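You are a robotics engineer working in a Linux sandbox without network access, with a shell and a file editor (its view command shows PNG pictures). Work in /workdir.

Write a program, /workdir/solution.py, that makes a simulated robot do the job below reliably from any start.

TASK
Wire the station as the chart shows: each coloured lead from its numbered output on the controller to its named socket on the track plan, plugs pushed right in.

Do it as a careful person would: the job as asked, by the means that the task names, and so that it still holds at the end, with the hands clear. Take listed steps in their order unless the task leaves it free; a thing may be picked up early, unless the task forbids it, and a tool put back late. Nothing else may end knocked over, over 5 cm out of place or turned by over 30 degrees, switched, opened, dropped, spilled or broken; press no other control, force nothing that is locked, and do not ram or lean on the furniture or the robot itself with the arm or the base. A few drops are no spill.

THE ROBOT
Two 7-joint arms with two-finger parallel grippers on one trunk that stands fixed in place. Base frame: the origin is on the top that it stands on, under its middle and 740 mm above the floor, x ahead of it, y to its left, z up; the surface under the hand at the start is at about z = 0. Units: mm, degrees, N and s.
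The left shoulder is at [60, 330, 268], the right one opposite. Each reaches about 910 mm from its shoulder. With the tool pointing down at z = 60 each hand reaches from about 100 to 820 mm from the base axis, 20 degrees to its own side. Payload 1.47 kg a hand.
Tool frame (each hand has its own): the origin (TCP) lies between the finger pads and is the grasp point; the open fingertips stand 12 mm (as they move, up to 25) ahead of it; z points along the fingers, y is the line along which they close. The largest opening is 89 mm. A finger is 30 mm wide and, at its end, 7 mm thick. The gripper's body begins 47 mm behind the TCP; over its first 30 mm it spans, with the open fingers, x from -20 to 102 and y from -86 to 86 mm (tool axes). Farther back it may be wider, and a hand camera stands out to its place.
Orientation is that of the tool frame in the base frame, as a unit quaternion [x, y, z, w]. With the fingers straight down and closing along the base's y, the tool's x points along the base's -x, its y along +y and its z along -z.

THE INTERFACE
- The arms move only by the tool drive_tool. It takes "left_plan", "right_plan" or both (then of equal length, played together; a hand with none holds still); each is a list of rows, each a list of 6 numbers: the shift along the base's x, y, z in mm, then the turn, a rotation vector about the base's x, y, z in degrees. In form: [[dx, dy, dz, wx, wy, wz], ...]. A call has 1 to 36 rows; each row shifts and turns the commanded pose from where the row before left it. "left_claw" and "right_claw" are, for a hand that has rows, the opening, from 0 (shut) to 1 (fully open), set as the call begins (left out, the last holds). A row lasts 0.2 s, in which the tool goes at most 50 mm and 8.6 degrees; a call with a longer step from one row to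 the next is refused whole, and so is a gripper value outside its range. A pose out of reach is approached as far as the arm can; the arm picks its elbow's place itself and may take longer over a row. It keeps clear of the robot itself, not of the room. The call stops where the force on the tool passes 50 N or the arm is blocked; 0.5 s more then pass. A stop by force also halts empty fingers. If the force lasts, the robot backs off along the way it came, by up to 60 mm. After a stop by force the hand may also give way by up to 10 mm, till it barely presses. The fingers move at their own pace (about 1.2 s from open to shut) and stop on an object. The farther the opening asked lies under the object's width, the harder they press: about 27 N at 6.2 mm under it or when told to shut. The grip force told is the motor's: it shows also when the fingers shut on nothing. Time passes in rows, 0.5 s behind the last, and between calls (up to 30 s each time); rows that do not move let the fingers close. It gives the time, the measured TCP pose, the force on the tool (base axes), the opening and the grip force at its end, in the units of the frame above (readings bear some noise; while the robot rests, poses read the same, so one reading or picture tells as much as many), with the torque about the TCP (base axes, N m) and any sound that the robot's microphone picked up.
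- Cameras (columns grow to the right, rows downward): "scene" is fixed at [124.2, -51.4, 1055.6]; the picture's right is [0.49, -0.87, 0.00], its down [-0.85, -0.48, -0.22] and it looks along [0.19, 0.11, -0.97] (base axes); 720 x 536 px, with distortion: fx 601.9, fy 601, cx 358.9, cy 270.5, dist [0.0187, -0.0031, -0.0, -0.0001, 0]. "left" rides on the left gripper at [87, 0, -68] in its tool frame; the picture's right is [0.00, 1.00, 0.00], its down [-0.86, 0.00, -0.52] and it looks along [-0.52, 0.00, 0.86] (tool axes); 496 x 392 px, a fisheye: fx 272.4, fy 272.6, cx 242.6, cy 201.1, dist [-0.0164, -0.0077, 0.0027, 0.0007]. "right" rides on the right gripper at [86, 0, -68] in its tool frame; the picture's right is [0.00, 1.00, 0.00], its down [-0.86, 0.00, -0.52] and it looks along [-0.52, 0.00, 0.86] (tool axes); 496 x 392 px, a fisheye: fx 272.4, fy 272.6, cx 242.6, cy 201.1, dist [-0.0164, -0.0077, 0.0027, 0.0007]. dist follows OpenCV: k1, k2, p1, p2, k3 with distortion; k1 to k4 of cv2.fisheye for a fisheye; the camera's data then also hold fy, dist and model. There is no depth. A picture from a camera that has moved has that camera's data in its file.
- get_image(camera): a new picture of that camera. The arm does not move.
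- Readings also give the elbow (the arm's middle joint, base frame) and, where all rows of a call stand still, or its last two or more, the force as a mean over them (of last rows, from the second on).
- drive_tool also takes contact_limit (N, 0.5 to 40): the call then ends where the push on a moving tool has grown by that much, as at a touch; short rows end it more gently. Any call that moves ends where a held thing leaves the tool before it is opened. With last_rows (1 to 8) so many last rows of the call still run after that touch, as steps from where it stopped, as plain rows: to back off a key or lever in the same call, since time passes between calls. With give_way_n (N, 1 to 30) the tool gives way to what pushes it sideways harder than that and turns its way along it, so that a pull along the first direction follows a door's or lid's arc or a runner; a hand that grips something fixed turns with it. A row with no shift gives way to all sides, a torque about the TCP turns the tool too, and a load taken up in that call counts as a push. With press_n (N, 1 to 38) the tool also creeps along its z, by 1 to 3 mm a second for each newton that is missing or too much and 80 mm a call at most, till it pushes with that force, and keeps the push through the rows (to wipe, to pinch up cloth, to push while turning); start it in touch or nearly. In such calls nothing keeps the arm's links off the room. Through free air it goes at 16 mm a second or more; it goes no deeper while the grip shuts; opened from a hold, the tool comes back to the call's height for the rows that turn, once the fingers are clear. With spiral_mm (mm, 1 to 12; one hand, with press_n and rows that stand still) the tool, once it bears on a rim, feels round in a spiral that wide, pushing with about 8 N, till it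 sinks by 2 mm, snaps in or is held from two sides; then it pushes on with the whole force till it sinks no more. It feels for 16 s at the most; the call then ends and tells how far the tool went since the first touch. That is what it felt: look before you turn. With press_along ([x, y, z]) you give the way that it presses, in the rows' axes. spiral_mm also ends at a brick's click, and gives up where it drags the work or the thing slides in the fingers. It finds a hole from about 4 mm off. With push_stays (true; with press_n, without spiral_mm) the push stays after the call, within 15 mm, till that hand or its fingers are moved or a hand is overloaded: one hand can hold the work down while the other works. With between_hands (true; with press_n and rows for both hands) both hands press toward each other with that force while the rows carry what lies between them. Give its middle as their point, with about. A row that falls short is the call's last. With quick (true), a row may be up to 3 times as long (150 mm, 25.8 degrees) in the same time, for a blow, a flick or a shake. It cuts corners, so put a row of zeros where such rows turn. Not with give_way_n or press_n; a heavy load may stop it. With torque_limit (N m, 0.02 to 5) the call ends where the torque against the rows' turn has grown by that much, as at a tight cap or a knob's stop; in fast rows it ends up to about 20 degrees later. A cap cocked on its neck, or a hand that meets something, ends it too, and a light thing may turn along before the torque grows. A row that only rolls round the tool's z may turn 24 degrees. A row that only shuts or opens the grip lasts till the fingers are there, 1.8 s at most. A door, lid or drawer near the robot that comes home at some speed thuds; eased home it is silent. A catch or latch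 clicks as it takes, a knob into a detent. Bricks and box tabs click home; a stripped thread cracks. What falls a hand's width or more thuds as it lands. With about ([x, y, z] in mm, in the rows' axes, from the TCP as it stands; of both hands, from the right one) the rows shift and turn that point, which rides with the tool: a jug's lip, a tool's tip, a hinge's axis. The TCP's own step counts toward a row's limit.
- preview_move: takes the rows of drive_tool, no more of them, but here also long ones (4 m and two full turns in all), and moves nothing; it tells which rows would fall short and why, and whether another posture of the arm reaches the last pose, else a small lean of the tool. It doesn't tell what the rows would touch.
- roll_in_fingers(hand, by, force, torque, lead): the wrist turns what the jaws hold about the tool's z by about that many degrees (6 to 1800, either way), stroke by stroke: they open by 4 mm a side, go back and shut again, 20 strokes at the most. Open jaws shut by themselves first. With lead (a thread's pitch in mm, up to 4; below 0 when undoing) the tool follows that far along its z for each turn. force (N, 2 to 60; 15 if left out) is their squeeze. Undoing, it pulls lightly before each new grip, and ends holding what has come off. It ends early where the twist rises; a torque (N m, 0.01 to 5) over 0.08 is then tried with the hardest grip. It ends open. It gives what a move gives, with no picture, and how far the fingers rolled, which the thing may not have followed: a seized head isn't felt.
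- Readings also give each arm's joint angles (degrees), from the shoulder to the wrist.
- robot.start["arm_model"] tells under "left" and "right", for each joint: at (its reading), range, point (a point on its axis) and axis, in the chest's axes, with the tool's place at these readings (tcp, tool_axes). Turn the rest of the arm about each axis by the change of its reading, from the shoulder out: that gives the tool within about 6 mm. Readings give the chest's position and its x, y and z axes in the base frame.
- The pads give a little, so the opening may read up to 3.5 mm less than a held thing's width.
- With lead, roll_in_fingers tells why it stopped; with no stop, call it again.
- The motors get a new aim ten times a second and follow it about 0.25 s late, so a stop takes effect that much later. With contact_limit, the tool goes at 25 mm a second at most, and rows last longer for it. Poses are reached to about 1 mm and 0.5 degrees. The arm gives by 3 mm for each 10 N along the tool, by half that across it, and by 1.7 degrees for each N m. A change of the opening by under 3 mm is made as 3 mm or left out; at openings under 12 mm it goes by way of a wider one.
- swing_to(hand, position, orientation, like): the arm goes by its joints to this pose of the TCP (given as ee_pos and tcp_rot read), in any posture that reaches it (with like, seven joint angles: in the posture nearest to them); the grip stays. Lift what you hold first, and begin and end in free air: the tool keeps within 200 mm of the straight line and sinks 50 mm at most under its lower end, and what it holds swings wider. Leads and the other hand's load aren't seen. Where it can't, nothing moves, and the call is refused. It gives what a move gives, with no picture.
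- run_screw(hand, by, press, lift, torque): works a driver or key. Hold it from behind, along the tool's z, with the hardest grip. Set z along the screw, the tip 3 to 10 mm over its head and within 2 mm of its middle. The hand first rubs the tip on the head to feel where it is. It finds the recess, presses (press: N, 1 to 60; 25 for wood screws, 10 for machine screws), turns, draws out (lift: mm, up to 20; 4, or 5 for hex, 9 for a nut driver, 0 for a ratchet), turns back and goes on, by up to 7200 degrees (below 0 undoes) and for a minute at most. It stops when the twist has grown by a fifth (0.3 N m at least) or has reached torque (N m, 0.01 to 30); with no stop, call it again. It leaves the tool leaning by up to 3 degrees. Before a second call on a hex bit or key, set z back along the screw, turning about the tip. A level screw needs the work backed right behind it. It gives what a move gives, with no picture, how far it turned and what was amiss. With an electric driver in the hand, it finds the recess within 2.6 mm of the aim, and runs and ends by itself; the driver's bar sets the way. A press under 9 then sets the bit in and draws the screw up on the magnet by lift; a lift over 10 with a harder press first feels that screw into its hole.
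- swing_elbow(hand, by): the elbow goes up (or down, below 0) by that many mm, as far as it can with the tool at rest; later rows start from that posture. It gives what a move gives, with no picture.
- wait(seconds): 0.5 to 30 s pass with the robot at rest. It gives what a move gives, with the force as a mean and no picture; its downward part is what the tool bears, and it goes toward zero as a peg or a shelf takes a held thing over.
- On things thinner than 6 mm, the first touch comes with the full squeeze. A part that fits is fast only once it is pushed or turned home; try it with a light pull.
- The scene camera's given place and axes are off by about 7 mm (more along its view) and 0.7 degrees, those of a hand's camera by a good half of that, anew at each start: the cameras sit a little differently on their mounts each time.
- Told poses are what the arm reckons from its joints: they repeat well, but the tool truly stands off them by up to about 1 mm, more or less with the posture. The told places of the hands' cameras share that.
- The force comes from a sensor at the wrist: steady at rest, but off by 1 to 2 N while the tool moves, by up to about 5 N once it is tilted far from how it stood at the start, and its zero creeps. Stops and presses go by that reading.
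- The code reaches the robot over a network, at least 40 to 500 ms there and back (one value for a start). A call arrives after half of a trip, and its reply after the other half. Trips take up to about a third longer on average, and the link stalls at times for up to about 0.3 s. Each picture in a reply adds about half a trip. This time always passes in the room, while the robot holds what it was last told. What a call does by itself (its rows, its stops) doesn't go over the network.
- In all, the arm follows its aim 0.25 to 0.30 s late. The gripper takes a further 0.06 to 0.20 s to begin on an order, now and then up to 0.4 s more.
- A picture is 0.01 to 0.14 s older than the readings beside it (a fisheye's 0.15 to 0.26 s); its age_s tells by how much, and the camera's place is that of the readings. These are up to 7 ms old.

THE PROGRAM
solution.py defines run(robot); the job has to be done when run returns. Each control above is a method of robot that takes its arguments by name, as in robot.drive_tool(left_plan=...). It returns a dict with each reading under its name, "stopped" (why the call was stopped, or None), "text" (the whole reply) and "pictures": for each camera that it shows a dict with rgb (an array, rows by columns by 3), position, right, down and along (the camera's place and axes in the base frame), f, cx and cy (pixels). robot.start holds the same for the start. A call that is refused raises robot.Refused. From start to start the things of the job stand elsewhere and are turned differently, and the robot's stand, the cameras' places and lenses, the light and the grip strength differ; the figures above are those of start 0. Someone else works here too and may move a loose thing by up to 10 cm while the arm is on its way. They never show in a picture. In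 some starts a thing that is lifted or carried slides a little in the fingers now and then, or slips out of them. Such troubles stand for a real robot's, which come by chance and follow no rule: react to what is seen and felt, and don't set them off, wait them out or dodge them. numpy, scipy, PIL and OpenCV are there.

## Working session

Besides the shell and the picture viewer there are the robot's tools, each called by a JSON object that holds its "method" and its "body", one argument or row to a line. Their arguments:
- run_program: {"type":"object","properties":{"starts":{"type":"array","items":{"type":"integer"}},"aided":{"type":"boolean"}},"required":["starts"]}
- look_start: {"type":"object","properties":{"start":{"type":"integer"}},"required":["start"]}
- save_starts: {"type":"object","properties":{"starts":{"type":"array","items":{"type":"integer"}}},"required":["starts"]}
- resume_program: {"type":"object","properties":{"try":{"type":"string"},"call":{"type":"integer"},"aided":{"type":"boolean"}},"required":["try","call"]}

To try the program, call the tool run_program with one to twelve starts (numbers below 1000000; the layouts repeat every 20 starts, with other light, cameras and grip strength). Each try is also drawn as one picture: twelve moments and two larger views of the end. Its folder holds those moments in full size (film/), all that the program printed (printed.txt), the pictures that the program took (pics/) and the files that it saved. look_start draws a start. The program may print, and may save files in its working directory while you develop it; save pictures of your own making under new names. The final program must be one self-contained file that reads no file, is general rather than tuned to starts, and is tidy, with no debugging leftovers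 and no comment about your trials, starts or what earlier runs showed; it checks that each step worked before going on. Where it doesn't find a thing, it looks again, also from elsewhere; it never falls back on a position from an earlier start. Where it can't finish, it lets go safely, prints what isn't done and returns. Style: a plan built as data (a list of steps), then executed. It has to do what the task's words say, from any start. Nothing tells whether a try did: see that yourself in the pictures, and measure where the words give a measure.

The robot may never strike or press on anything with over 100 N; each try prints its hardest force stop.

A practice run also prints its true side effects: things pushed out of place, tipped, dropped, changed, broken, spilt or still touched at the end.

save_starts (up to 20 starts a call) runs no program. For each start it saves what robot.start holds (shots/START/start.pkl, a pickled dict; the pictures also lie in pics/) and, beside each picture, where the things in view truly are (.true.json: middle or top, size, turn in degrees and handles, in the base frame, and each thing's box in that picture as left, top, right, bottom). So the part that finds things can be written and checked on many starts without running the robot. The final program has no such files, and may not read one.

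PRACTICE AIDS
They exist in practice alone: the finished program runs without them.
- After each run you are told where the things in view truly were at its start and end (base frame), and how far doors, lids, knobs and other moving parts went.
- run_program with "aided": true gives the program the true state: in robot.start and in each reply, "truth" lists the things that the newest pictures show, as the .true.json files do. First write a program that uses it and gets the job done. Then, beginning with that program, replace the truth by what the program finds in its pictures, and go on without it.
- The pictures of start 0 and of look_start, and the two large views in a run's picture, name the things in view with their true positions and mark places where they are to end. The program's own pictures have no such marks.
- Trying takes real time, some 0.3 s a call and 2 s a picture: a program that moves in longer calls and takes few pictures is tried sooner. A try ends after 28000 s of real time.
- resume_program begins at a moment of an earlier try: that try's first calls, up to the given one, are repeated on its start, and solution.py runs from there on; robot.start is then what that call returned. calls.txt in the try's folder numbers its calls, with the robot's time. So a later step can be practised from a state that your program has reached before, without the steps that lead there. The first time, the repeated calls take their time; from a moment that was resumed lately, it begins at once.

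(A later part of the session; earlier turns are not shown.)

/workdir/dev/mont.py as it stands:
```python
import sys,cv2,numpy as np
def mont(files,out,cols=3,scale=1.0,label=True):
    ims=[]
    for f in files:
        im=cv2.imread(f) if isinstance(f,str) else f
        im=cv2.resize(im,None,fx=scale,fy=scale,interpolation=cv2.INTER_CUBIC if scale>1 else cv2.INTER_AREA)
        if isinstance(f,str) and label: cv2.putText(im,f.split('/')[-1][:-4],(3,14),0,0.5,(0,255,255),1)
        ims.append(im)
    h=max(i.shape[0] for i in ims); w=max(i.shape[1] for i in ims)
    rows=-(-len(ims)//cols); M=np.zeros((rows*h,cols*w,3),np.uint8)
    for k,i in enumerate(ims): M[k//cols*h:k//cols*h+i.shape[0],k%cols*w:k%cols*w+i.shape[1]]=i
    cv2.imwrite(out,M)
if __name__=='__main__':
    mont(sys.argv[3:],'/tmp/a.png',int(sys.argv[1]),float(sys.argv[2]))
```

```bash
cd /workdir; cat dev/src/20_plugs.py; cat dev/src/10_base.py
```

```text
# ---------------------------------------------------------------- finding plugs

# Hue in degrees, and the saturations from which a pixel begins to count and fully counts.
TINTS = {"red": (3, 0.25, 0.50), "orange": (22, 0.56, 0.72), "yellow": (47, 0.40, 0.65), "green": (123, 0.15, 0.36),
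         "blue": (221, 0.27, 0.46), "purple": (269, 0.16, 0.36)}
COLOURS = (*TINTS, "white")


@dataclass(eq=False)
class Plug:
    """The middle of a plug's body, its yaw (0 with the pin toward the robot) and how steeply the pin points down."""
    centre: np.ndarray
    yaw: float
    pitch: float = 0.0
    score: float = 0.0

    @property
    def frame(self):
        """x runs along the pin, y is level."""
        return tool_pose([*self.centre, self.yaw, -self.pitch])

    def along(self, by):
        return self.centre + np.multiply.outer(by, self.frame.axes[:, 0])

    def changed(self, by):
        """The plug after a change of x, y, z, yaw and pitch."""
        return Plug(self.centre + by[:3], self.yaw + by[3], self.pitch + by[4], self.score)

    def to_base(self, frame):
        return Plug(frame.to_base(self.centre), self.yaw + frame.yaw, self.pitch, self.score)


def distance(plug, other):
    return np.linalg.norm(plug.centre - other.centre)


def board_grey(view, station):
    """The colour of the grey board in a view."""
    spots = station.to_base(level_grid(np.array([85, 0, BOARD_TOP]), 120, 400, 5))
    bare = (np.abs(station.to_local(spots)[..., 1]) > 185) & (view.sample(view.clear(), spots) > 0.99)
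    return np.median(view.sample(view.rgb, spots)[bare], 0) * view.grey if bare.sum() > 200 else view.grey


def colour_likeness(rgb, colour):
    """0 to 1 for each pixel of a picture whose grey board reads 1."""
    rgb = cv2.GaussianBlur(rgb, (0, 0), 0.7)
    hue, saturation, value = cv2.split(cv2.cvtColor(rgb, cv2.COLOR_RGB2HSV))
    if colour == "white":  # paler than the track plan; brighter, or else a little warmer, than glare and metal
        ground = np.clip(cv2.morphologyEx(value, cv2.MORPH_OPEN, np.ones((45, 45), np.uint8)), 0.35, 0.7)
        warmth = rgb @ np.float32([1, 1, -2]) / (value + 0.01) + 0.1 * ramp(value, 1.55, 1.9)
        return ramp(warmth, 0.02, 0.10) * ramp(saturation, 0.19, 0.155) * ramp(value / ground, 1.15, 1.5)
    wanted, low, high = TINTS[colour]
    spread = 9 if wanted < 60 else 20
    off = np.abs(wrapped(hue - wanted))
    return ramp(saturation, low, high) * ramp(off, 1.6 * spread, 0.8 * spread) * ramp(value, 0.12, 0.25)


def visible(view, points):
    """Whether points (station axes) show in a view, hidden neither by the fingers nor by the two boxes."""
    sight = points[:, None] + unit(view.camera.at - points)[:, None] * np.arange(5, 80, 6)[:, None]
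    return (view.sample(view.clear(), points[None])[0] > 0.9) & (sight[..., 2] > surface_height(sight)).all(1)


def thick_spots(view, likeness, near, reach):
    """Points on the lines of sight to whatever has a colour and is thicker than a cord."""
    grid = level_grid(np.r_[near[:2], 25], reach, reach, 1.5)
    disc = cv2.getStructuringElement(cv2.MORPH_ELLIPSE, (5, 5))
    thick = cv2.morphologyEx(view.sample(likeness, grid), cv2.MORPH_OPEN, disc)
    spots = cv2.GaussianBlur(thick, (0, 0), 4) - cv2.GaussianBlur(thick, (0, 0), 10)
    return grid[tuple(peaks(spots, 0.1, 11)[:12].T)]


# Places along and beside a plug, with weights that add up to 1 where just the plug and its sleeve have the colour.
PROBES = np.array([(ahead, aside, weight / (len(aheads) * len(asides))) for aheads, asides, weight in (
    ((-10, -5, 0, 5, 10), (-4, 0, 4), 0.75), ((-17, -21, -25), (0,), 0.25), ((-12, -4, 4, 12), (-11, 11), -0.5),
    ((-22, 22), (-7, 7), -0.35), ((21, 25), (-2, 2), -0.25)) for ahead in aheads for aside in asides])


def guess_plug(views, likenesses, view, spot):
    """The plug that best explains a spot of one view in all of them. One that lies flat is preferred."""
    heights, sight = np.arange(6.0, 111, 2), spot - view.camera.at
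    centres = view.camera.at + np.outer((heights - view.camera.at[2]) / sight[2], sight)
    lifts = heights - surface_height(centres) - HALF_WIDTH
    possible = (lifts > -1) & visible(view, centres)
    if not possible.any():
        return Plug(spot, 0.0)
    centres, lifts = centres[possible], lifts[possible]
    pitches, yaws = (grid.ravel() for grid in np.meshgrid([-25, 0, 25, 50, 75], np.arange(0, 360, 15)))
    axes = tool_pose(np.c_[np.zeros((len(yaws), 3)), yaws, -pitches]).axes[..., 0]
    total, count = 0, 0
    for other, likeness in zip(views, likenesses):
        aside = unit(np.cross(axes, (centres - other.camera.at)[:, None]))
        points = centres[:, None, None] + PROBES[:, :1] * axes[:, None] + PROBES[:, 1:2] * aside[:, :, None]
        scores = other.sample(likeness, points.reshape(-1, len(PROBES), 3)) @ PROBES[:, 2]
        shows = visible(other, centres)[:, None]
        total, count = total + shows * scores.reshape(len(centres), -1), count + shows
    scores = total / count - 0.05 * (lifts[:, None] > 1) - 0.05 * (pitches != 0) - 0.1 * (count < len(views))
    height, direction = np.unravel_index(scores.argmax(), scores.shape)
    return Plug(centres[height], yaws[direction], pitches[direction], scores.max())


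def pixels_round(view, ends, radius):
    """Column and row of the clear pixels that show what lies within a radius of the line between two points."""
    mask = np.zeros(view.rgb.shape[:2], np.uint8)
    cv2.line(mask, *view.project(ends).round().astype(int).tolist(), 1, int(2 * radius * view.scale(ends.mean(0))))
    return np.argwhere(mask * view.clear())[:, ::-1]


def drawn(view, plug, pixels, blur):
    """How much of each pixel the coloured part of a plug covers, with blurred edges."""
    depth = np.full(len(pixels), -np.inf)
    body = (HALF_BODY - 0.3, 5.7), (0.3 - HALF_BODY, 5.7)
    sleeve = (-HALF_BODY, 3.4), (-HALF_BODY - SLEEVE - 6, 1.4)
    for rings in (body, sleeve):
        corners = [(ahead, y, z) for ahead, half in rings for y in (-half, half) for z in (-half, half)]
        corners = view.project(plug.frame.to_base(corners))
        hull = corners[cv2.convexHull(corners.astype(np.float32), returnPoints=False)[:, 0]]
        edges = np.roll(hull, -1, 0) - hull
        inward = np.c_[-edges[:, 1], edges[:, 0]] / np.linalg.norm(edges, axis=1)[:, None]
        depth = np.maximum(depth, (pixels @ inward.T - (hull * inward).sum(1)).min(1))
    return 0.5 + 0.5 * np.tanh(depth / (2 * blur))


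def overlap(expected, seen):
    return np.minimum(expected, seen).sum() / (np.maximum(expected, seen).sum() + 20)


def fit_plug(views, colour, guess, freedom):
    """Fit a plug's outline to views. `freedom` lists the changes by which it may well differ from the guess."""
    def moved(amounts):
        return guess.changed(amounts @ freedom)

    amounts = np.zeros(len(freedom))
    likenesses = [colour_likeness(view.rgb, colour) for view in views]
    for margin, blur in ((9, 2.0), (3.5, 0.0)):
        plug, patches = moved(amounts), []
        for view, likeness in zip(views, likenesses):
            scale = view.scale(plug.centre)
            pixels = pixels_round(view, plug.along([HALF_BODY - 4, -HALF_BODY]), HALF_WIDTH + 1 + margin)
            seen = cv2.GaussianBlur(likeness, (0, 0), blur * scale + 0.3)[pixels[:, 1], pixels[:, 0]]
            patches.append((view, pixels, seen, scale))

        def misses(values):
            return np.concatenate([(drawn(view, moved(values), pixels, 0.5 + 0.6 * blur * scale) - seen) / scale
                                   for view, pixels, seen, scale in patches] + [values])

        amounts = least_squares(lambda values: misses(values - 1), amounts + 1, diff_step=0.01, max_nfev=25).x - 1
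    plug = moved(amounts)
    return replace(plug, score=min(overlap(drawn(view, plug, pixels, 0.5), seen) for view, pixels, seen, _ in patches))


SLIDING, TUMBLING = np.diag([15.0, 15, 8, 30, 20])[[0, 1, 3]], np.diag([15.0, 15, 8, 30, 20])


def settled(plug):
    """A fitted plug, corrected by what the surface or the socket that bears it allows."""
    for socket in SOCKETS.values():
        if plug.pitch > 65 and np.linalg.norm(plug.centre[:2] - socket[:2]) < 5:
            return replace(plug, centre=np.r_[socket[:2], plug.centre[2]], pitch=90.0)
    flat = surface_height(plug.centre) + HALF_WIDTH
    pitch = max(plug.pitch, -np.degrees(np.arcsin(ramp(plug.centre[2] - flat, 0, HALF_BODY))))
    pitch -= np.clip(pitch, -1.5, 1.5)
    height = flat + HALF_BODY * abs(np.sin(np.radians(pitch)))
    if abs(plug.pitch) > 20 or plug.centre[2] > height + 2.5:
        return plug
    return replace(plug, centre=np.r_[plug.centre[:2], height], pitch=pitch)


def find_plugs(views, colour, near, reach, count, known):
    """The likeliest loose plugs of a colour round a point. `known` lists the corners of things to be overlooked."""
    likenesses = [colour_likeness(view.rgb, colour) * view.clear(known) for view in views]
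    guesses = [guess_plug(views, likenesses, view, spot)
               for view, likeness in zip(views, likenesses) for spot in thick_spots(view, likeness, near, reach)]
    found, fitted = [], []
    for guess in sorted(guesses, key=lambda guess: -guess.score):
        if len(found) == count or guess.score < 0.45:
            break
        showing = [view for view in views if visible(view, guess.centre[None])[0]]
        if all(distance(guess, other) > 14 for other in fitted):
            plug = fit_plug(showing, colour, guess, TUMBLING if len(showing) > 1 else SLIDING)
            note("  plug?", colour, len(showing), plug.centre.round(1), "yaw %.1f pitch %.1f  %.2f %.2f" % (plug.yaw, plug.pitch, guess.score, plug.score))
            fitted.append(guess)
            x, y, _ = plug.centre
            by_board = -130 < x < BOARD[1][0] and abs(y) < BOARD[1][1] + 35  # not on the arms, the chart or the clutter
            if plug.score > 0.55 and by_board:
                found.append(replace(settled(plug), score=(plug.score + guess.score) / 2))
    return found


def seated_plug(socket, yaw=0.0):
    return Plug(np.array(SOCKETS[socket]) + HALF_BODY * UP, yaw, 90.0)


def colour_evidence(view):
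    """For each colour a picture: 1 on that colour, -1 on the ground, 0 where other cords or the hand hide both."""
    likenesses = {colour: colour_likeness(view.rgb, colour) for colour in COLOURS}
    evidence = {}
    for colour, own in likenesses.items():
        others = cv2.dilate(np.max([likenesses[other] for other in COLOURS if other != colour], 0), np.ones((3, 3)))
        if colour == "white":  # a standing white plug can be told only from dark ground
            own = np.maximum(ramp(view.rgb.max(2), 0.5, 0.85), others)
        evidence[colour] = np.float32((own - (1 - own) * (1 - others)) * view.clear())
    return evidence


def upright_grid(view, centre, half_height, half_width):
    """An upright grid of points, half a mm apart, that faces the camera."""
    across = np.array([UP, unit(np.cross(UP, view.camera.at - centre)), np.zeros(3)])
    return centre + level_grid(np.zeros(3), half_height, half_width, 0.5) @ across


def outline_fits(view, evidence, plug):
    """How well a standing plug's outline fits, from 6 mm lower to 14 higher (rows) and 4 to either side, in half mm."""
    grid = upright_grid(view, plug.centre, 25, 12)
    shape = np.float32(drawn(view, plug, view.project(grid).reshape(-1, 2), 0.1).reshape(grid.shape[:2]))
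    outline = shape - cv2.GaussianBlur(shape, (0, 0), 4)
    seen = view.sample(evidence, upright_grid(view, plug.centre + 4 * UP, 35, 16))
    return cv2.matchTemplate(seen, outline, cv2.TM_CCORR) / np.abs(outline).sum()


def standing_heights(views, plugs):
    """How far over its seat each plug (by colour and socket) shows in low views; infinite if it does not show."""
    heights = np.arange(-2, 9.1, 0.5)
    fits, fills = ({key: [] for key in plugs} for _ in range(2))
    for view in views:
        evidence = colour_evidence(view)
        found = {key: outline_fits(view, evidence[key[0]], plug) for key, plug in plugs.items()
                 if np.linalg.norm(view.camera.at - plug.centre) < 330 and unit(view.camera.at - plug.centre)[2] < 0.8}
        for key, fit in found.items():
            common = sum(found.values())[4:23, 2:-2]  # what all plugs share is the view's own error
            row, column = np.unravel_index(common.argmax(), common.shape)
            fits[key].append(fit[row:row + len(heights), column:column + 5].max(1))
            body = upright_grid(view, plugs[key].centre + 3 * UP, 8, 4)
            fills[key].append(view.sample(evidence[key[0]], body).clip(0).mean())
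    note("  fits", {key[1]: "%.2f/%.2f" % (np.max(fit), np.median(fills[key])) for key, fit in fits.items() if fit})

    def shows(key):
        least_fill = 0.2 if key[1] in PLAN_SOCKETS else 0.5  # cords hide more of a plug on the track plan
        return fits[key] and np.max(fits[key]) > 0.08 and np.median(fills[key]) > least_fill

    return {key: heights[sum(fits[key]).argmax()] if shows(key) else np.inf for key in plugs}

"""Wire the station as its chart shows.

The hand cameras find the station, the leads and the chart. Each plug is then picked up by the arm that reaches it
best, carried over its socket and pushed in until it snaps. An inspection from all round follows, after which any
plug that stands proud is pushed again and any that has come out is plugged in anew.
"""
import copy
import itertools
from collections import Counter
from contextlib import contextmanager, suppress
from dataclasses import dataclass, replace
from functools import partial

import cv2
import numpy as np
from scipy.optimize import least_squares, linear_sum_assignment
from scipy.spatial.transform import Rotation

SIDE = {"left": 1, "right": -1}
UP = np.array([0.0, 0.0, 1.0])

# The equipment, in mm. Station axes: origin at output 4, x toward the track plan, y to the left.
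BOARD_TOP, PLAN_TOP, CONTROLLER_TOP = 12.0, 38.0, 48.0
OUTPUTS = {f"output {n}": (0, 42 * (4 - n), CONTROLLER_TOP) for n in range(1, 8)}
PLAN_SOCKETS = {name: (x, y, PLAN_TOP) for name, (x, y) in {
    "LAMPS": (177, 105), "WEST": (113, 85), "LOOP": (153, 5), "MAIN": (113, 0),
    "YARD": (181, -85), "EAST": (113, -85), "SIGNAL": (139, -135)}.items()}
SOCKETS = {**OUTPUTS, **PLAN_SOCKETS}
BOARD = (-50, -425, 0), (215, 425, BOARD_TOP)
CONTROLLER = (-35, -152, 0), (30, 152, CONTROLLER_TOP)
TRACK_PLAN = (75, -153, 0), (206, 153, PLAN_TOP)
HALF_BODY, HALF_WIDTH, PIN, SLEEVE = 13.0, 6.0, 10.0, 10.0

# The hand, in tool axes.
CAMERA, FINGERTIP, HALF_FINGER = np.array([87.0, 0, -68]), 25.0, 15.0
OPEN_TIPS = np.array([[15, -51.9, 10.1], [15, 51.9, 10.1]])


class Trouble(Exception):
    """A step did not work."""


class Refusal(Trouble):
    """A move was not begun."""


class Missing(Trouble):
    """The fingers shut where a plug should be, and found none."""


# ---------------------------------------------------------------- geometry

def turn(axis, degrees):
    """The rotation matrix, or an array of them, about the x, y or z axis."""
    cross = np.cross(np.eye(3), np.eye(3)["xyz".index(axis)])
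    angle = np.radians(degrees)[..., None, None]
    return np.eye(3) + np.sin(angle) * cross + (1 - np.cos(angle)) * (cross @ cross)


def unit(vectors):
    return vectors / np.linalg.norm(vectors, axis=-1, keepdims=True)


def wrapped(degrees):
    return (degrees + 180) % 360 - 180


def ramp(values, low, high):
    return np.clip((values - low) / (high - low), 0, 1)


@dataclass
class Pose:
    """A place with axes, or an array of them."""
    at: np.ndarray
    axes: np.ndarray

    def __getitem__(self, index):
        return Pose(self.at[index], self.axes[index])

    @property
    def yaw(self):
        return np.degrees(np.arctan2(-self.axes[0, 1], self.axes[1, 1]))

    @property
    def stance(self):
        return np.r_[self.at, self.yaw, np.degrees(np.arctan2(self.axes[2, 0], -self.axes[2, 2]))]

    def to_base(self, points):
        origin = self.at if self.at.ndim == 1 else self.at[..., None, :]
        return np.asarray(points, float) @ self.axes.swapaxes(-1, -2) + origin

    def to_local(self, points):
        return (np.asarray(points, float) - self.at) @ self.axes

    def within(self, frame):
        return Pose(frame.to_local(self.at), frame.axes.T @ self.axes)

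    def step_to(self, other):
        """Shift and rotation vector (degrees) that lead to the other pose."""
        return np.r_[other.at - self.at, Rotation.from_matrix(other.axes @ self.axes.T).as_rotvec(degrees=True)]

    def stepped(self, step):
        return Pose(self.at + step[:3], Rotation.from_rotvec(step[3:], degrees=True).as_matrix() @ self.axes)


BASE = Pose(np.zeros(3), np.eye(3))


def tool_pose(stance):
    """A stance is x, y, z, yaw, lean: fingers down, camera toward the robot, then leant (camera up) and yawed."""
    stance = np.asarray(stance, float)
    return Pose(stance[..., :3], turn("z", stance[..., 3]) @ turn("y", 180 + stance[..., 4]))


def stance_with(own_point, at, yaw, lean):
    """The stance that puts a point of the tool at a place."""
    return np.r_[at - tool_pose([0, 0, 0, yaw, lean]).to_base(own_point), yaw, lean]


def raised(stance, by):
    return stance + np.multiply.outer(by, [0, 0, 1, 0, 0])


class View:
    """A picture of a hand's fisheye camera. `mount` corrects its told place and axes, `grey` its colours."""

    def __init__(self, picture, tool, opening, mount, grey=np.ones(3)):
        self.picture, self.tool, self.opening, self.grey = picture, tool, opening, grey
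        self.rgb = (picture["rgb"] / grey).astype(np.float32)
        told = np.array([picture["right"], picture["down"], picture["along"]], float).T
        self.camera = Pose(picture["position"] + told @ mount[:3],
                           told @ Rotation.from_rotvec(mount[3:], degrees=True).as_matrix())

    def remounted(self, mount):
        return View(self.picture, self.tool, self.opening, mount, self.grey)

    def within(self, frame):
        """The same view, with its poses in the axes of a frame."""
        view = copy.copy(self)
        view.camera, view.tool = self.camera.within(frame), self.tool.within(frame)
        return view

    def project(self, points):
        p, k = self.picture, self.picture["dist"]
        q = self.camera.to_local(points)
        off_axis = np.hypot(q[..., 0], q[..., 1]) + 1e-9
        angle = np.arctan2(off_axis, q[..., 2])
        scale = angle * np.polyval([k[3], k[2], k[1], k[0], 1], angle ** 2) / off_axis
        return np.stack([p["f"] * q[..., 0] * scale + p["cx"], p["fy"] * q[..., 1] * scale + p["cy"]], -1)

    def scale(self, point):
        """Pixels to the mm at a point."""
        return self.picture["f"] / np.linalg.norm(point - self.camera.at)

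    def sample(self, image, points, outside=0):
        """An image of this view, read where a grid of points shows."""
        pixels = self.project(points).astype(np.float32)
        return cv2.remap(image, pixels[..., 0], pixels[..., 1], cv2.INTER_LINEAR, borderValue=outside)

    def clear(self, things=()):
        """1 where the picture shows the room; 0 on the hand, in the dark corners and on things (their corners)."""
        height, width = self.rgb.shape[:2]
        mask = np.zeros((height, width), np.uint8)
        cv2.circle(mask, (width // 2, height // 2), int(0.55 * width), 1, -1)
        mask[-48:] = 0
        gap, tip = self.opening / 2, FINGERTIP - 13 * (self.opening / 89) ** 3
        parts = (((gap - 1, gap + 9, tip + 2), (gap - 1, gap + 15, -20)),
                 ((gap - 1, gap + 22, -12), (gap + 4, gap + 55, -50)))
        fingers = [self.tool.to_base([(x, side * y, z) for *ys, z in part for y in ys for x in (-16, 17)])
                   for side in (-1, 1) for part in parts]
        for corners in (*fingers, *things):
            cv2.fillConvexPoly(mask, cv2.convexHull(self.project(corners).astype(np.int32)), 0)
        return mask.astype(np.float32)


def box_corners(centre, half_width, half_height):
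    return centre + np.array(list(itertools.product((-1, 1), repeat=3))) * [half_width, half_width, half_height]


def level_grid(centre, half_x, half_y, pitch):
    """A level grid of points round a centre, x along its rows and y along its columns."""
    xs, ys = (np.arange(-round(half / pitch), round(half / pitch) + 1) * pitch for half in (half_x, half_y))
    return np.stack(np.broadcast_arrays(xs[:, None], ys[None, :], 0.0), -1) + centre


def surface_height(points):
    """The height of what is under points (station axes)."""
    return np.max([high[2] * ((points[..., :2] > low[:2]) & (points[..., :2] < high[:2])).all(-1)
                   for low, high in (BOARD, CONTROLLER, TRACK_PLAN)], 0)


# ---------------------------------------------------------------- finding the station

def socket_likeness(view, grid, pitch, on_plan):
    """How much each grid point looks like a socket: a dark disc on the plan, a rimmed hole on the controller."""
    reach = 11.5 if on_plan else 6.5
    radius = np.linalg.norm(level_grid(np.zeros(3), reach, reach, pitch), axis=-1)
    rim, disc, outside = (0.2, 0.1, 1.0) if on_plan else (1.0, 0.4, 0.4)
    top = view.sample(view.rgb.mean(2), grid)
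    scores = []
    for hole in (0.0, 0.9):  # the metal in a socket may catch the light
        pattern = np.select([radius < 2.7, radius < 4.0, radius < 8.3], [hole, rim, disc], outside)
        pattern = cv2.GaussianBlur(pattern.astype(np.float32), (0, 0), 0.6 / pitch)
        scores.append(cv2.matchTemplate(top, pattern, cv2.TM_CCOEFF_NORMED))
    score = np.pad(np.maximum(*scores), radius.shape[0] // 2)
    return score * cv2.erode(view.sample(view.clear(), grid), np.ones(radius.shape, np.uint8))


def peaks(score, least, apart):
    """Row and column of each local maximum, the best first."""
    found = np.argwhere((score >= cv2.dilate(score, np.ones((apart, apart), np.uint8))) & (score > least))
    return found[np.argsort(-score[tuple(found.T)])]


def find_station(view):
    """The station's rough pose from the pattern of the plan's sockets, or None."""
    grid = level_grid(np.r_[view.camera.at[:2], PLAN_TOP], 320, 380, 1.0)
    discs = grid[tuple(peaks(socket_likeness(view, grid, 1.0, True), 0.6, 15)[:30].T)]
    pattern = np.array(list(PLAN_SOCKETS.values()), float)
    best, best_count = None, 4.5
    for (a, b), (p, q) in itertools.product(itertools.combinations(pattern, 2), itertools.permutations(discs, 2)):
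        span = np.linalg.norm(b - a)
        if span > 150 and abs(np.linalg.norm(q - p) - span) < 0.04 * span:
            axes = turn("z", np.degrees(np.arctan2((q - p)[1], (q - p)[0]) - np.arctan2((b - a)[1], (b - a)[0])))
            station = Pose((p + q - axes @ (a + b)) / 2, axes)
            misses = np.linalg.norm(station.to_base(pattern)[:, None] - discs, axis=2).min(1)
            count = np.clip(1 - (misses / 8) ** 2, 0, 1).sum()
            if count > best_count:
                best, best_count = station, count
    return best


def spot_socket(view, place, on_plan, within):
    """The middle of the socket that shows near a place, or None."""
    grid = level_grid(place, within + 12, within + 12, 0.25)
    score = socket_likeness(view, grid, 0.25, on_plan)
    score[np.linalg.norm(grid - place, axis=-1) > within] = 0
    best = np.unravel_index(score.argmax(), score.shape)
    return grid[best] if score[best] > 0.65 else None


def spot_fingertips(views):
    """The pixels of the outer corners of the two open fingertips, which stand dark against a changing ground."""
    shades = [np.minimum(shade, 0.75 * np.median(shade)) for shade in (view.rgb.mean(2) for view in views)]
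    round_tip = level_grid(np.zeros(3), 17, 17, 0.2)[..., [2, 0, 1]]
    pattern = cv2.GaussianBlur(np.float32(np.sign(level_grid(np.zeros(3), 5, 5, 0.2)[..., :2].max(-1))), (0, 0), 2)
    view, pixels = views[0], []
    for tip in OPEN_TIPS:
        grid = view.tool.to_base(tip + round_tip * np.sign(tip))
        score = sum(cv2.matchTemplate(view.sample(shade, grid), pattern, cv2.TM_CCOEFF_NORMED) for shade in shades)
        score = np.pad(score, len(pattern) // 2)
        pixels.append(view.project(grid[np.unravel_index(score.argmax(), score.shape)]))
    return np.array(pixels)


def calibrate(views, station):
    """Fit the camera's mount and the station's pose to the fingertips and the sockets in several views."""
    mount, tips = np.zeros(6), spot_fingertips(views)
    for within in (12, 3):
        sights = []
        for view in views:
            spotted = {name: spot_socket(view.remounted(mount), station.to_base(place), name in PLAN_SOCKETS, within)
                       for name, place in SOCKETS.items()}
            spotted = {name: view.remounted(mount).project(at) for name, at in spotted.items() if at is not None}
            if spotted:
                sights.append((view, [SOCKETS[name] for name in spotted], np.array(list(spotted.values()))))

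        def moved(values):
            return station.stepped(np.r_[values[6:9], 0, 0, values[9]])

        def misses(values):
            sways = values[10:].reshape(-1, 6) * np.repeat([0.5, 0.1], 3)  # each told pose is a little off
            pixels = [view.remounted(values[:6] + sway).project(moved(values).to_base(places)) - seen
                      for (view, places, seen), sway in zip(sights, sways)]
            pixels.append(views[0].remounted(values[:6]).project(views[0].tool.to_base(OPEN_TIPS)) - tips)
            priors = np.r_[values[:3] / 8, values[3:6] / 2, moved(values).at[2], values[10:] * 0.3]
            return np.r_[np.vstack(pixels).ravel(), priors]

        if sum(len(places) for _, places, _ in sights) < 20:
            raise Trouble("too few sockets show")
        fit = least_squares(misses, np.r_[mount, np.zeros(4 + 6 * len(sights))], loss="soft_l1", f_scale=within / 6)
        mount, station = fit.x[:6], moved(fit.x)
    tip_misses = views[0].remounted(mount).project(views[0].tool.to_base(OPEN_TIPS)) - tips
    if np.percentile(np.abs(fit.fun), 80) > 0.8 or np.abs(tip_misses).max() > 1.5 or abs(station.at[2]) > 1.5:
        raise Trouble("the sockets do not match the station's drawing")
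    return mount, station
```

```bash
cd /workdir; cat dev/verify.py; echo ------; cat dev/zoom.py; echo ------; cat dev/iset.py; echo -----; cat dev/t64.py; echo ----; cat dev/load.py; ls runs | tail -60; nproc
```

```text
# heights of all plugs from the last inspection pictures of tidy runs
import importlib.util,sys,glob,json,cv2,numpy as np
spec=importlib.util.spec_from_file_location('sol','/workdir/solution.py'); S=importlib.util.module_from_spec(spec); sys.modules['sol']=S; spec.loader.exec_module(S)
W={'blue': ('output 1', 'LOOP'), 'yellow': ('output 2', 'YARD'), 'red': ('output 3', 'MAIN'), 'white': ('output 4', 'EAST'), 'green': ('output 5', 'WEST'), 'orange': ('output 6', 'LAMPS'), 'purple': ('output 7', 'SIGNAL')}
import pickle
E=[]; f=open('/workdir/runs/039_start164/log.pkl','rb')
for _ in range(8): E.append(pickle.load(f))
def told(p): return S.Pose(np.array(p['position'],float),np.array([p['right'],p['down'],p['along']],float).T)
REL={e['hand']:S.Pose(e['at'],e['axes']).within(told(e['picture'])) for e in E}
def load(d):
    out=[]
    for f in sorted(glob.glob(d+'/pics/*.png'),key=lambda p:int(p.split('/')[-1].split('_')[0])):
        if f.split('/')[-1].startswith('000'): continue
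        p=json.load(open(f[:-3]+'json')); p['rgb']=cv2.imread(f)[:,:,::-1]; h=f.split('_')[-1][:-4]; c=told(p)
        out.append((h,p,S.Pose(c.to_base(REL[h].at),c.axes@REL[h].axes)))
    return out
def final_views(d):
    L=load(d); cal={}
    for h in ('left','right'):
        V=[S.View(p,t,88.8,np.zeros(6),np.full(3,100.)) for hh,p,t in L if hh==h][:4]
        m,st=S.calibrate(V,S.find_station(V[0])); cal[h]=m,st,S.board_grey(V[0].remounted(m),st)
    return [S.View(p,t,0,cal[h][0],cal[h][2]).within(cal[h][1]) for h,p,t in L[-8:]]
if __name__=='__main__':
    for d in sorted(glob.glob('/workdir/runs/'+sys.argv[1])):
        try: H=S.standing_heights(final_views(d),{(c,s):S.seated_plug(s,S.TIDY_YAWS[s]) for c in W for s in W[c]})
        except Exception as e: print(d[-3:],repr(e)); continue
        print(d[-3:],' '.join('%s:%.1f'%(k[1].replace('output ','o'),h) for k,h in H.items()))
------
from verify import *
from mont import mont
def zooms(V,sock,label,n=4,px=0.15):
    p=S.seated_plug(sock); ims=[]
    for v in sorted(V,key=lambda v:np.linalg.norm(v.camera.at-p.centre))[:n]:
        ax=np.array([-S.UP,S.unit(np.cross(S.UP,v.camera.at-p.centre)),np.zeros(3)])
        g=S.level_grid(np.zeros(3),25,15,px)@ax+p.centre
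        im=np.clip(v.sample(v.rgb,g)*110,0,255).astype(np.uint8)[:,:,::-1].copy(); cv2.putText(im,label,(3,14),0,0.5,(0,0,255),1)
        ims.append(im)
    return ims
if __name__=='__main__':
    ims=[]
    for d in sys.argv[2:]: ims+=zooms(final_views(glob.glob('/workdir/runs/'+d)[0]),sys.argv[1],d[-3:])
    mont(ims,'/tmp/a.png',4 if len(ims)<=12 else 8,1.0)
------
from load import *
def iset(*files):
    out=[]
    for f in files:
      for run,rnd,vs,plugs,lifts in pickle.load(open(f,'rb')):
        V=[]
        for e in vs:
            v=View(e['picture'],Pose(*e['tool']),e['opening'],np.zeros(6),e['grey']); v.camera=Pose(*e['cam']); v.hand=e['hand']; V.append(v)
        out.append((run,rnd,V,{k:Plug(c,y,90.) for k,(c,y) in plugs.items()},lifts))
    return out
-----
import glob,re,numpy as np,collections
R=[]
for f in sorted(glob.glob('/workdir/runs/0*/trace.txt')):
    run=f.split('/')[-2]
    if int(run[:3])<20: continue
    cur=None; P=[]; rec={}; first=None
    for l in open(f):
        if l.startswith('== '): cur=l[3:].strip(); P=[]
        elif l.startswith('  hop'): P=[]; hop=l.strip()
        elif l.startswith('    push') and cur and not cur.startswith('press'):
            w=l.split(); P.append((float(w[1]),float(w[3]),'SNAP' in l))
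            if P[-1][2] and P[-1][0]==25 and P[0][0]==3.5: rec[cur.split(' ',1)[1]]=(cur,list(P),hop)
        elif l.startswith('  seated?') and first is None:
            try: first=eval(l[10:].replace('inf','99.'))
            except Exception: pass
            if first:
                for s,(c,p,h) in rec.items():
                    if s in first: R.append((run,c,p,h,first[s]))
print(len(R))
T=np.array([r[2][0][1]-r[2][-1][1] for r in R]); Sh=np.array([r[2][-1][1] for r in R]); H=np.array([r[4] if isinstance(r[4],float) else np.nan for r in R])
print('travel',sorted(collections.Counter((np.round(T*2)/2).tolist()).items()))
print('short',sorted(collections.Counter((np.round(Sh*2)/2).tolist()).items()))
for r,t,s,h in zip(R,T,Sh,H):
    if s>2.0 or (h>=2 and h<50): print(r[0],r[1],[x[1] for x in r[2]],'travel %.1f'%t,r[3][4:],'insp',r[4])
import pickle; pickle.dump(R,open('pushes.pkl','wb'))
----
import glob,pickle,time,json,re,sys
for _f in sorted(glob.glob('/workdir/dev/src/*.py')): exec(compile(open(_f).read(),_f,'exec'))
from mont import mont
def note(*a): print(*a)
np.set_printoptions(precision=2,suppress=True,linewidth=170)
def entries(run):
    f=open(glob.glob(f'/workdir/runs/{run}/log.pkl')[0],'rb'); L=[]
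    while True:
        try: e=pickle.load(f)
        except Exception: return L
        L+=e if isinstance(e,list) else [e]
def views(run):
    L=entries(run); out=[]
    for e in L:
        v=View(e['picture'],Pose(e['at'],e['axes']),e['opening'],e['mount'],e.get('grey',np.full(3,100.))); v.hand=e['hand']; v.mount=e['mount']; v.station=None if e['station'] is None else Pose(*e['station']); v.joints=e.get('joints')
        out.append(v)
    return out
def bgr(a): return np.clip(a,0,255).astype(np.uint8)[:,:,::-1].copy()
def show(run,idx,cols=4,scale=1.0,crop=None):
    V=views(run); ims=[]
    for i in idx:
        im=bgr(V[i].picture['rgb'])
        if crop: im=im[crop[0]:crop[1],crop[2]:crop[3]].copy()
        cv2.putText(im,'#%d'%i,(3,14),0,0.5,(0,255,255),1); ims.append(im)
    mont(ims,'/tmp/a.png',cols,scale)
def overlay(v,S,k=2):
    im=cv2.resize(bgr(v.picture['rgb']*1.3),None,fx=k,fy=k,interpolation=cv2.INTER_CUBIC)
    def poly(P,c): cv2.polylines(im,[((v.project(S.to_base(P))+0.5)*k*8-4).astype(np.int32)],True,c,1,cv2.LINE_AA,3)
    a=np.linspace(0,6.28,16)
    for p in SOCKETS.values(): poly(np.array(p)+3.3*np.c_[np.cos(a),np.sin(a),0*a],(0,255,255))
    for lo,hi in (CONTROLLER,TRACK_PLAN,BOARD):
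        c=np.array([[lo[0],lo[1],hi[2]],[hi[0],lo[1],hi[2]],[hi[0],hi[1],hi[2]],[lo[0],hi[1],hi[2]]])
        poly(np.vstack([np.linspace(c[i],c[(i+1)%4],30) for i in range(4)]),(255,0,255))
    return im
027_start97
027_start98
027_start99
028_start87
029_start7
030_start87
031_start87
032_start101
032_start104
032_start105
032_start107
032_start108
032_start109
032_start112
032_start114
032_start115
032_start116
032_start123
032_start137
033_start123
034_start123
035_start140
035_start142
035_start143
035_start146
035_start147
035_start150
035_start151
035_start153
035_start154
035_start158
035_start159
035_start163
036_start147
037_start147
038_start147
039_start164
039_start165
039_start166
039_start167
039_start168
039_start169
039_start172
039_start176
039_start177
039_start183
039_start187
039_start207
040_start180
040_start181
040_start182
040_start190
040_start191
040_start193
040_start194
040_start195
040_start197
040_start198
040_start199
040_start203
2
```

```bash
cd /workdir; cat dev/src/30_arm.py; cat dev/src/35_route.py; cat dev/build.sh; cat dev/mkres.py
```

```text
# ---------------------------------------------------------------- the arms

PARKED = np.array([50.0, -40, -55, 120, -30, 95, -130])  # the wide side of the shoulder is turned from the board
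FOOT_RADIUS = 86.0  # the robot lets a hand no nearer to the axis of an arm's foot
FELL_SHORT = "the arm fell short"
SEEDS = np.random.default_rng(0).uniform([-50, -60, -70, 70, -120, 20, -170],
                                         [110, 30, 70, 160, 120, 130, 170], (90, 7))


def rows_between(start, goal, speed):
    """Equal rows from one pose to another; speed 1 is nearly the most that a row allows."""
    step = start.step_to(goal)
    count = int(np.ceil(max(np.linalg.norm(step[:3]) / 46, np.linalg.norm(step[3:]) / 8.2, 1e-6) / speed))
    return [step / count] * count


class Arm:
    """One arm with its hand and camera. `aim` is the commanded pose, `pose` the measured one."""

    def __init__(self, robot, hand):
        self.robot, self.hand, self.side = robot, hand, SIDE[hand]
        self.chain = Chain(robot.start, hand)
        self.foot = self.chain.points[0] * [1, 1, 0]
        self.mount, self.grey = np.zeros(6), np.full(3, 100.0)
        self.station = Pose(np.array([180.0, 30, 0]), np.eye(3))  # the nearest it can stand, until it has been seen
        self.snapped = False
        self.read(robot.start)
        self.aim = self.pose

    def read(self, reply):
        self.pose = Pose(np.array(reply[f"{self.hand}_ee_pos"], float),
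                         Rotation.from_quat(reply[f"{self.hand}_tcp_rot"]).as_matrix())
        self.joints = np.array(reply[f"{self.hand}_joint angles"], float)
        self.opening = reply[f"{self.hand}_opening"]
        self.stopped = reply["stopped"] or (FELL_SHORT if "out of reach" in reply["text"] else None)
        self.snapped |= "snap" in reply["text"].partition("heard:")[2].split("\n")[0]

    def call(self, control, **arguments):
        try:
            self.read(control(**arguments))
        except self.robot.Refused as refusal:
            raise Refusal(f"the {self.hand} arm refuses a move: {refusal}") from None

    @property
    def holds_plug(self):
        """Whether the fingers stand as wide as a plug is over its faces or over its edges."""
        return 10 < self.opening < 13.5 or 16.7 < self.opening < 17.7

    def drive(self, rows, opening=None, **options):
        """Play rows; returns why they were not played to the end, or None."""
        if opening is not None:
            options[f"{self.hand}_claw"] = min(opening / 89, 1.0)
        for first in range(0, len(rows), 36):
            part = rows[first:first + 36]
            self.call(self.robot.drive_tool, **{f"{self.hand}_plan": np.array(part).tolist()}, **options)
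            for row in part:
                self.aim = self.aim.stepped(row)
            if self.stopped or np.linalg.norm(self.aim.at - self.pose.at) > 8:
                self.aim = self.pose
                return self.stopped or FELL_SHORT
        return None

    def shift(self, by, speed, **options):
        return self.drive(rows_between(self.aim, Pose(self.aim.at + by, self.aim.axes), speed), **options)

    def move(self, *stances, speed=1.0, **options):
        goals = [tool_pose(stance) for stance in stances]
        legs = zip([self.aim] + goals, goals)
        return self.drive([row for start, goal in legs for row in rows_between(start, goal, speed)], **options)

    def can_pass(self, stances):
        """Whether the robot's own checks let the tool go through some stances."""
        goals = [tool_pose(stance) for stance in stances]
        rows = [start.step_to(goal).tolist() for start, goal in zip([self.aim] + goals, goals)]
        with suppress(self.robot.Refused):
            return f"{self.hand} hand would fall short" not in self.robot.preview_move(**{f"{self.hand}_plan": rows})
        return False

    def settle(self, stance):
        """Take up what the tool still lacks of a stance."""
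        lack = stance[:3] - self.pose.at
        if np.linalg.norm(lack) > 0.6:
            self.drive([np.r_[np.clip(lack, -3, 3), 0, 0, 0], np.zeros(6)])

    def grip(self, opening):
        self.drive([np.zeros(6)], opening)

    def take_plug(self):
        self.grip(0)
        if self.opening < HALF_WIDTH:
            raise Missing("there is no plug between the fingers")
        if not self.holds_plug:
            raise Trouble("the fingers did not close squarely on the plug")

    def swing(self, joints):
        goal = self.chain.forward(joints)[0]
        self.call(self.robot.swing_to, hand=self.hand, position=goal.at.tolist(), like=joints.tolist(),
                  orientation=Rotation.from_matrix(goal.axes).as_quat().tolist())
        self.aim = self.pose if self.stopped else goal
        if self.stopped:
            raise Trouble(f"the {self.hand} arm was stopped on its way")

    def look(self):
        self.call(self.robot.wait, seconds=0.5)  # pictures lag behind the readings
        picture = self.robot.get_image(camera=self.hand)["pictures"][self.hand]
        return View(picture, self.pose, self.opening, self.mount, self.grey)

    def blocks(self, joints):
        """This arm in a posture, as obstacles for the other one."""
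        tool, links = self.chain.links(joints)
        housing = self.chain.points[1] - self.side * 75 * self.chain.forward(joints)[2][1]
        balls = [*zip(links, LINK_RADII), (housing, 65), (tool.to_base([20, 0, -60]), 100)]
        column = block(BASE, self.foot, self.chain.points[0], 95)
        return [block(BASE, at, at, radius + 25) for at, radius in balls] + [column]

    def posture_cost(self, joints, blocks):
        return penalty(arm_crowding(self.chain, joints, blocks), self.chain.strain(joints))

    def postures(self, stance, blocks, count):
        """Different postures that reach a stance, the roomiest first, and their costs."""
        joints, reached = self.chain.solve(np.vstack([self.joints, SEEDS]), tool_pose(stance), 25)
        joints = joints[reached]
        costs = self.posture_cost(joints, blocks) + (np.abs(joints - self.joints) / 500).sum(-1) ** 2 / 3
        chosen = []
        for index in np.argsort(costs):
            if np.isfinite(costs[index]) and all(np.abs(joints[index] - joints[other]).max() > 18 for other in chosen):
                chosen.append(index)
        return joints[chosen[:count]], costs[chosen[:count]]

    def way_to(self, goal, blocks, spread):
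        """Postures by which the joints can move evenly to a goal and touch nothing, straying by about a spread."""
        def crowding(joints):
            hand = hand_crowding(self.chain.forward(joints)[0], self.opening, blocks)
            return np.maximum(hand, arm_crowding(self.chain, joints, blocks))

        first, last = np.maximum(crowding(np.array([self.joints, goal])) + 0.05, 0.7)
        allowed = np.maximum(np.linspace(first, min(first, 1) - first + 0.5, 24), max(min(first, 1), last))[:, None]
        vias = (self.joints + goal) / 2 + np.random.default_rng(spread).normal(0, spread, (1 + 6 * spread, 7))
        vias = np.clip(vias, self.chain.low + 8, self.chain.high - 8)
        path = np.concatenate([np.linspace(self.joints, vias, 12), np.linspace(vias, goal, 12)])
        length = np.linalg.norm(np.diff(self.chain.links(path)[1], axis=0), axis=-1).sum(0).max(-1)
        costs = np.where((crowding(path) <= allowed).all(0), length, np.inf)
        if np.isinf(costs.min()):
            raise Refusal("the way is not free")
        return [vias[costs.argmin()], goal] if spread else [goal]

    def travel(self, goal, blocks):
        """Bring the empty hand to a posture, by ever wider ways until one is free."""
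        for spread in (0, 15, 35, 60):
            with suppress(Refusal):
                for via in self.way_to(goal, blocks, spread):
                    pieces = int(np.ceil((np.abs(via - self.joints) / [50, 50, 50, 50, 70, 70, 120]).max()))
                    for joints in np.linspace(self.joints, via, pieces + 1)[1:]:
                        self.swing(joints)
                return
        raise Refusal(f"the {self.hand} arm finds no free way")


# ---------------------------------------------------------------- planning how to take a plug and where to bring it

# The angle from the fingers to the pin. The hand leans back to pick a plug up and forward to plug it in.
PLUGGING_SLANTS = (20, 25, 30, 35, 42)
LAYING_SLANTS = (35, 55, 75, 90, -90, -70)
# How far the hand may be yawed from a plug. The closing fingers turn the plug square to them.
LYING_SKEWS = (0, -10, 10, -20, 20, -30, 30)
STANDING_SKEWS = tuple(range(-180, 180, 30))
CARRY_HEIGHT = 155.0
ARCH_HEIGHT = 250.0  # here the fingers clear a cord that stands upright between two plugs
RELEASE_OPENING = 23.0


@dataclass
class Hold:
    """Where a plug's middle is in tool axes, and its slant."""
    centre: np.ndarray
    slant: float

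    @classmethod
    def ideal(cls, slant):
        """Held so that one corner of the fingertips clears the board, and the other the socket."""
        upward, _, ahead = turn("y", abs(slant)).T
        front, rear = np.array([HALF_FINGER, 0, FINGERTIP]), np.array([-HALF_FINGER, 0, FINGERTIP])
        centre = (front @ ahead + 4 - HALF_BODY) * ahead + (rear @ upward + HALF_WIDTH - 1) * upward
        return cls(centre * [np.sign(slant), 1, 1], slant)

    def stance_for(self, plug):
        """The stance that puts the held plug where another one is."""
        lean = np.sign(self.slant) * (90 - plug.pitch) - self.slant
        return stance_with(self.centre, plug.centre, plug.yaw + 180 * (self.slant < 0), lean)

    def plug(self, tool):
        yaw, lean = tool.stance[3:]
        pitch = 90 - np.sign(self.slant) * (lean + self.slant)
        return Plug(tool.to_base(self.centre), yaw + 180 * (self.slant < 0), pitch)


@dataclass
class Route:
    """How an arm takes a plug: its posture over the plug, the slant, and how far the hand is yawed from the plug."""
    cost: float
    arm: Arm
    plug: Plug
    posture: np.ndarray
    slant: float
    skew: float


def off_square(skew):
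    return abs((skew + 45) % 90 - 45)


def grip_opening(skew):
    return 22 + 0.3 * off_square(skew)


def lifted(stance, height=CARRY_HEIGHT):
    return raised(stance, np.maximum(height - stance[..., 2], 0))


def drawn_back(stance):
    return stance - np.r_[tool_pose(stance).axes[:, 2] * 40, 0, 0]


def carry_path(start, ends):
    """Up, across and down, from a stance to each of several."""
    ends = ends.copy()
    ends[..., 3] = start[3] + wrapped(ends[..., 3] - start[3])
    start = np.broadcast_to(start, ends.shape)
    return np.concatenate([np.linspace(start, lifted(start), 4)[1:], np.linspace(lifted(start), lifted(ends), 15)[1:],
                           np.linspace(lifted(ends), ends, 4)[1:]])


def delivery_costs(arm, joints, start, ends, blocks, cords):
    """The cost of carrying a plug to each end stance (columns) from each posture at the start (rows)."""
    path = carry_path(start, ends)
    postures, reached = arm.chain.follow(np.repeat(joints[:, None], len(ends), 1), path)
    hand = hand_crowding(tool_pose(path[2:]), RELEASE_OPENING, blocks).max(0)
    snags = 0.5 * cord_nearness(tool_pose(ends), cords)
    twist = np.abs(wrapped(ends[:, 3] - start[3])) / 181
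    costs = arm.posture_cost(postures, blocks)
    return np.where(reached, costs.max(0) + costs[-1] + snags + penalty(hand, twist), np.inf)


def routes(arm, plug, goals, slants, blocks, cords):
    """The best route for each slant that can bring a plug to one of some goals (all in station axes)."""
    skews = LYING_SKEWS if plug.pitch < 70 else STANDING_SKEWS
    for slant in slants:
        hold = Hold.ideal(slant)
        starts = [hold.stance_for(replace(plug, yaw=plug.yaw + skew).to_base(arm.station)) for skew in skews]
        grip_costs = [penalty(hand_crowding(tool_pose(raised(start, [1, 15])), grip_opening(skew), blocks).max())
                      + (off_square(skew) / 25) ** 2 + 0.5 * cord_nearness(tool_pose(start), cords)
                      for skew, start in zip(skews, starts)]
        ends = np.array([hold.stance_for(goal.to_base(arm.station)) for goal in goals])
        roomy = hand_crowding(tool_pose(ends), RELEASE_OPENING, blocks) < 1
        ends, scores = ends[roomy], np.array([goal.score for goal in goals])[roomy]
        for choice in np.argsort(grip_costs):
            if not np.isfinite(grip_costs[choice]) or not len(ends):
                break
            start = starts[choice]
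            joints, costs = arm.postures(start, blocks, 8)
            if len(joints):
                deliveries = delivery_costs(arm, arm.chain.swayed(joints), start, ends, blocks, cords) - scores
                costs = costs + np.maximum(*np.split(deliveries, 2)).min(1) + grip_costs[choice]
                if np.isfinite(costs.min()):
                    above = arm.chain.follow(joints[costs.argmin()], np.linspace(start, lifted(start), 4))[0][-1]
                    yield Route(costs.min(), arm, plug, above, slant, skews[choice])
                    break


#!/bin/bash
cd /workdir/dev; cat src/*.py $@ dbg.py > ../solution.py; python3 -m py_compile ../solution.py && wc -l ../solution.py
# python3 mkres.py RUN n_connected -> h_res.py
from load import *
run,n=sys.argv[1],int(sys.argv[2])
E=entries(run); cal={}
for e in E: cal[e['hand']]=(e['mount'].round(4).tolist(),e['grey'].round(2).tolist(),e['station'][0].round(3).tolist(),float(Pose(*e['station']).yaw))
seated=[]; loose={}; cur=None
for l in open(f'/workdir/runs/{run}/trace.txt'):
    if l.startswith('== ') and len(seated)<n: cur=tuple(l[3:].strip().split(' ',1))
    if l.startswith('  carry yaw') and len(seated)<n: seated.append((*cur,float(l.split()[2])-cal['left'][3]))
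    m=re.match(r'  plug\? (\w+) 1 \[(.*)\] yaw .* (\S+) (\S+)$',l)
    if m and cur is None and float(m[3])>0.9: loose.setdefault(m[1],[]).append([float(x) for x in m[2].split()])
for c,s,y in seated: loose.pop(c,None)
open('h_res.py','w').write(f'''
def _prep(self):
    for arm in self.arms:
        m, g, at, yaw = {cal}[arm.hand]
        arm.mount, arm.grey, arm.station = np.array(m), np.array(g), Pose(np.array(at), turn("z", yaw))
    self.doubt = (0,)
    for c, s, y in {seated}: self.seated[c][s] = seated_plug(s, y)
    for c, ps in {loose}.items(): self.loose[c] = sorted([Plug(np.array(p), 0.0, 0.0, 0.9) for p in ps], key=lambda p: abs(p.centre[1]))
    self.wiring = {{"blue": ("output 1", "LOOP"), "yellow": ("output 2", "YARD"), "red": ("output 3", "MAIN"),"white": ("output 4", "EAST"), "green": ("output 5", "WEST"), "orange": ("output 6", "LAMPS"),"purple": ("output 7", "SIGNAL")}}
    return []
Job.preparation = _prep
''')
```

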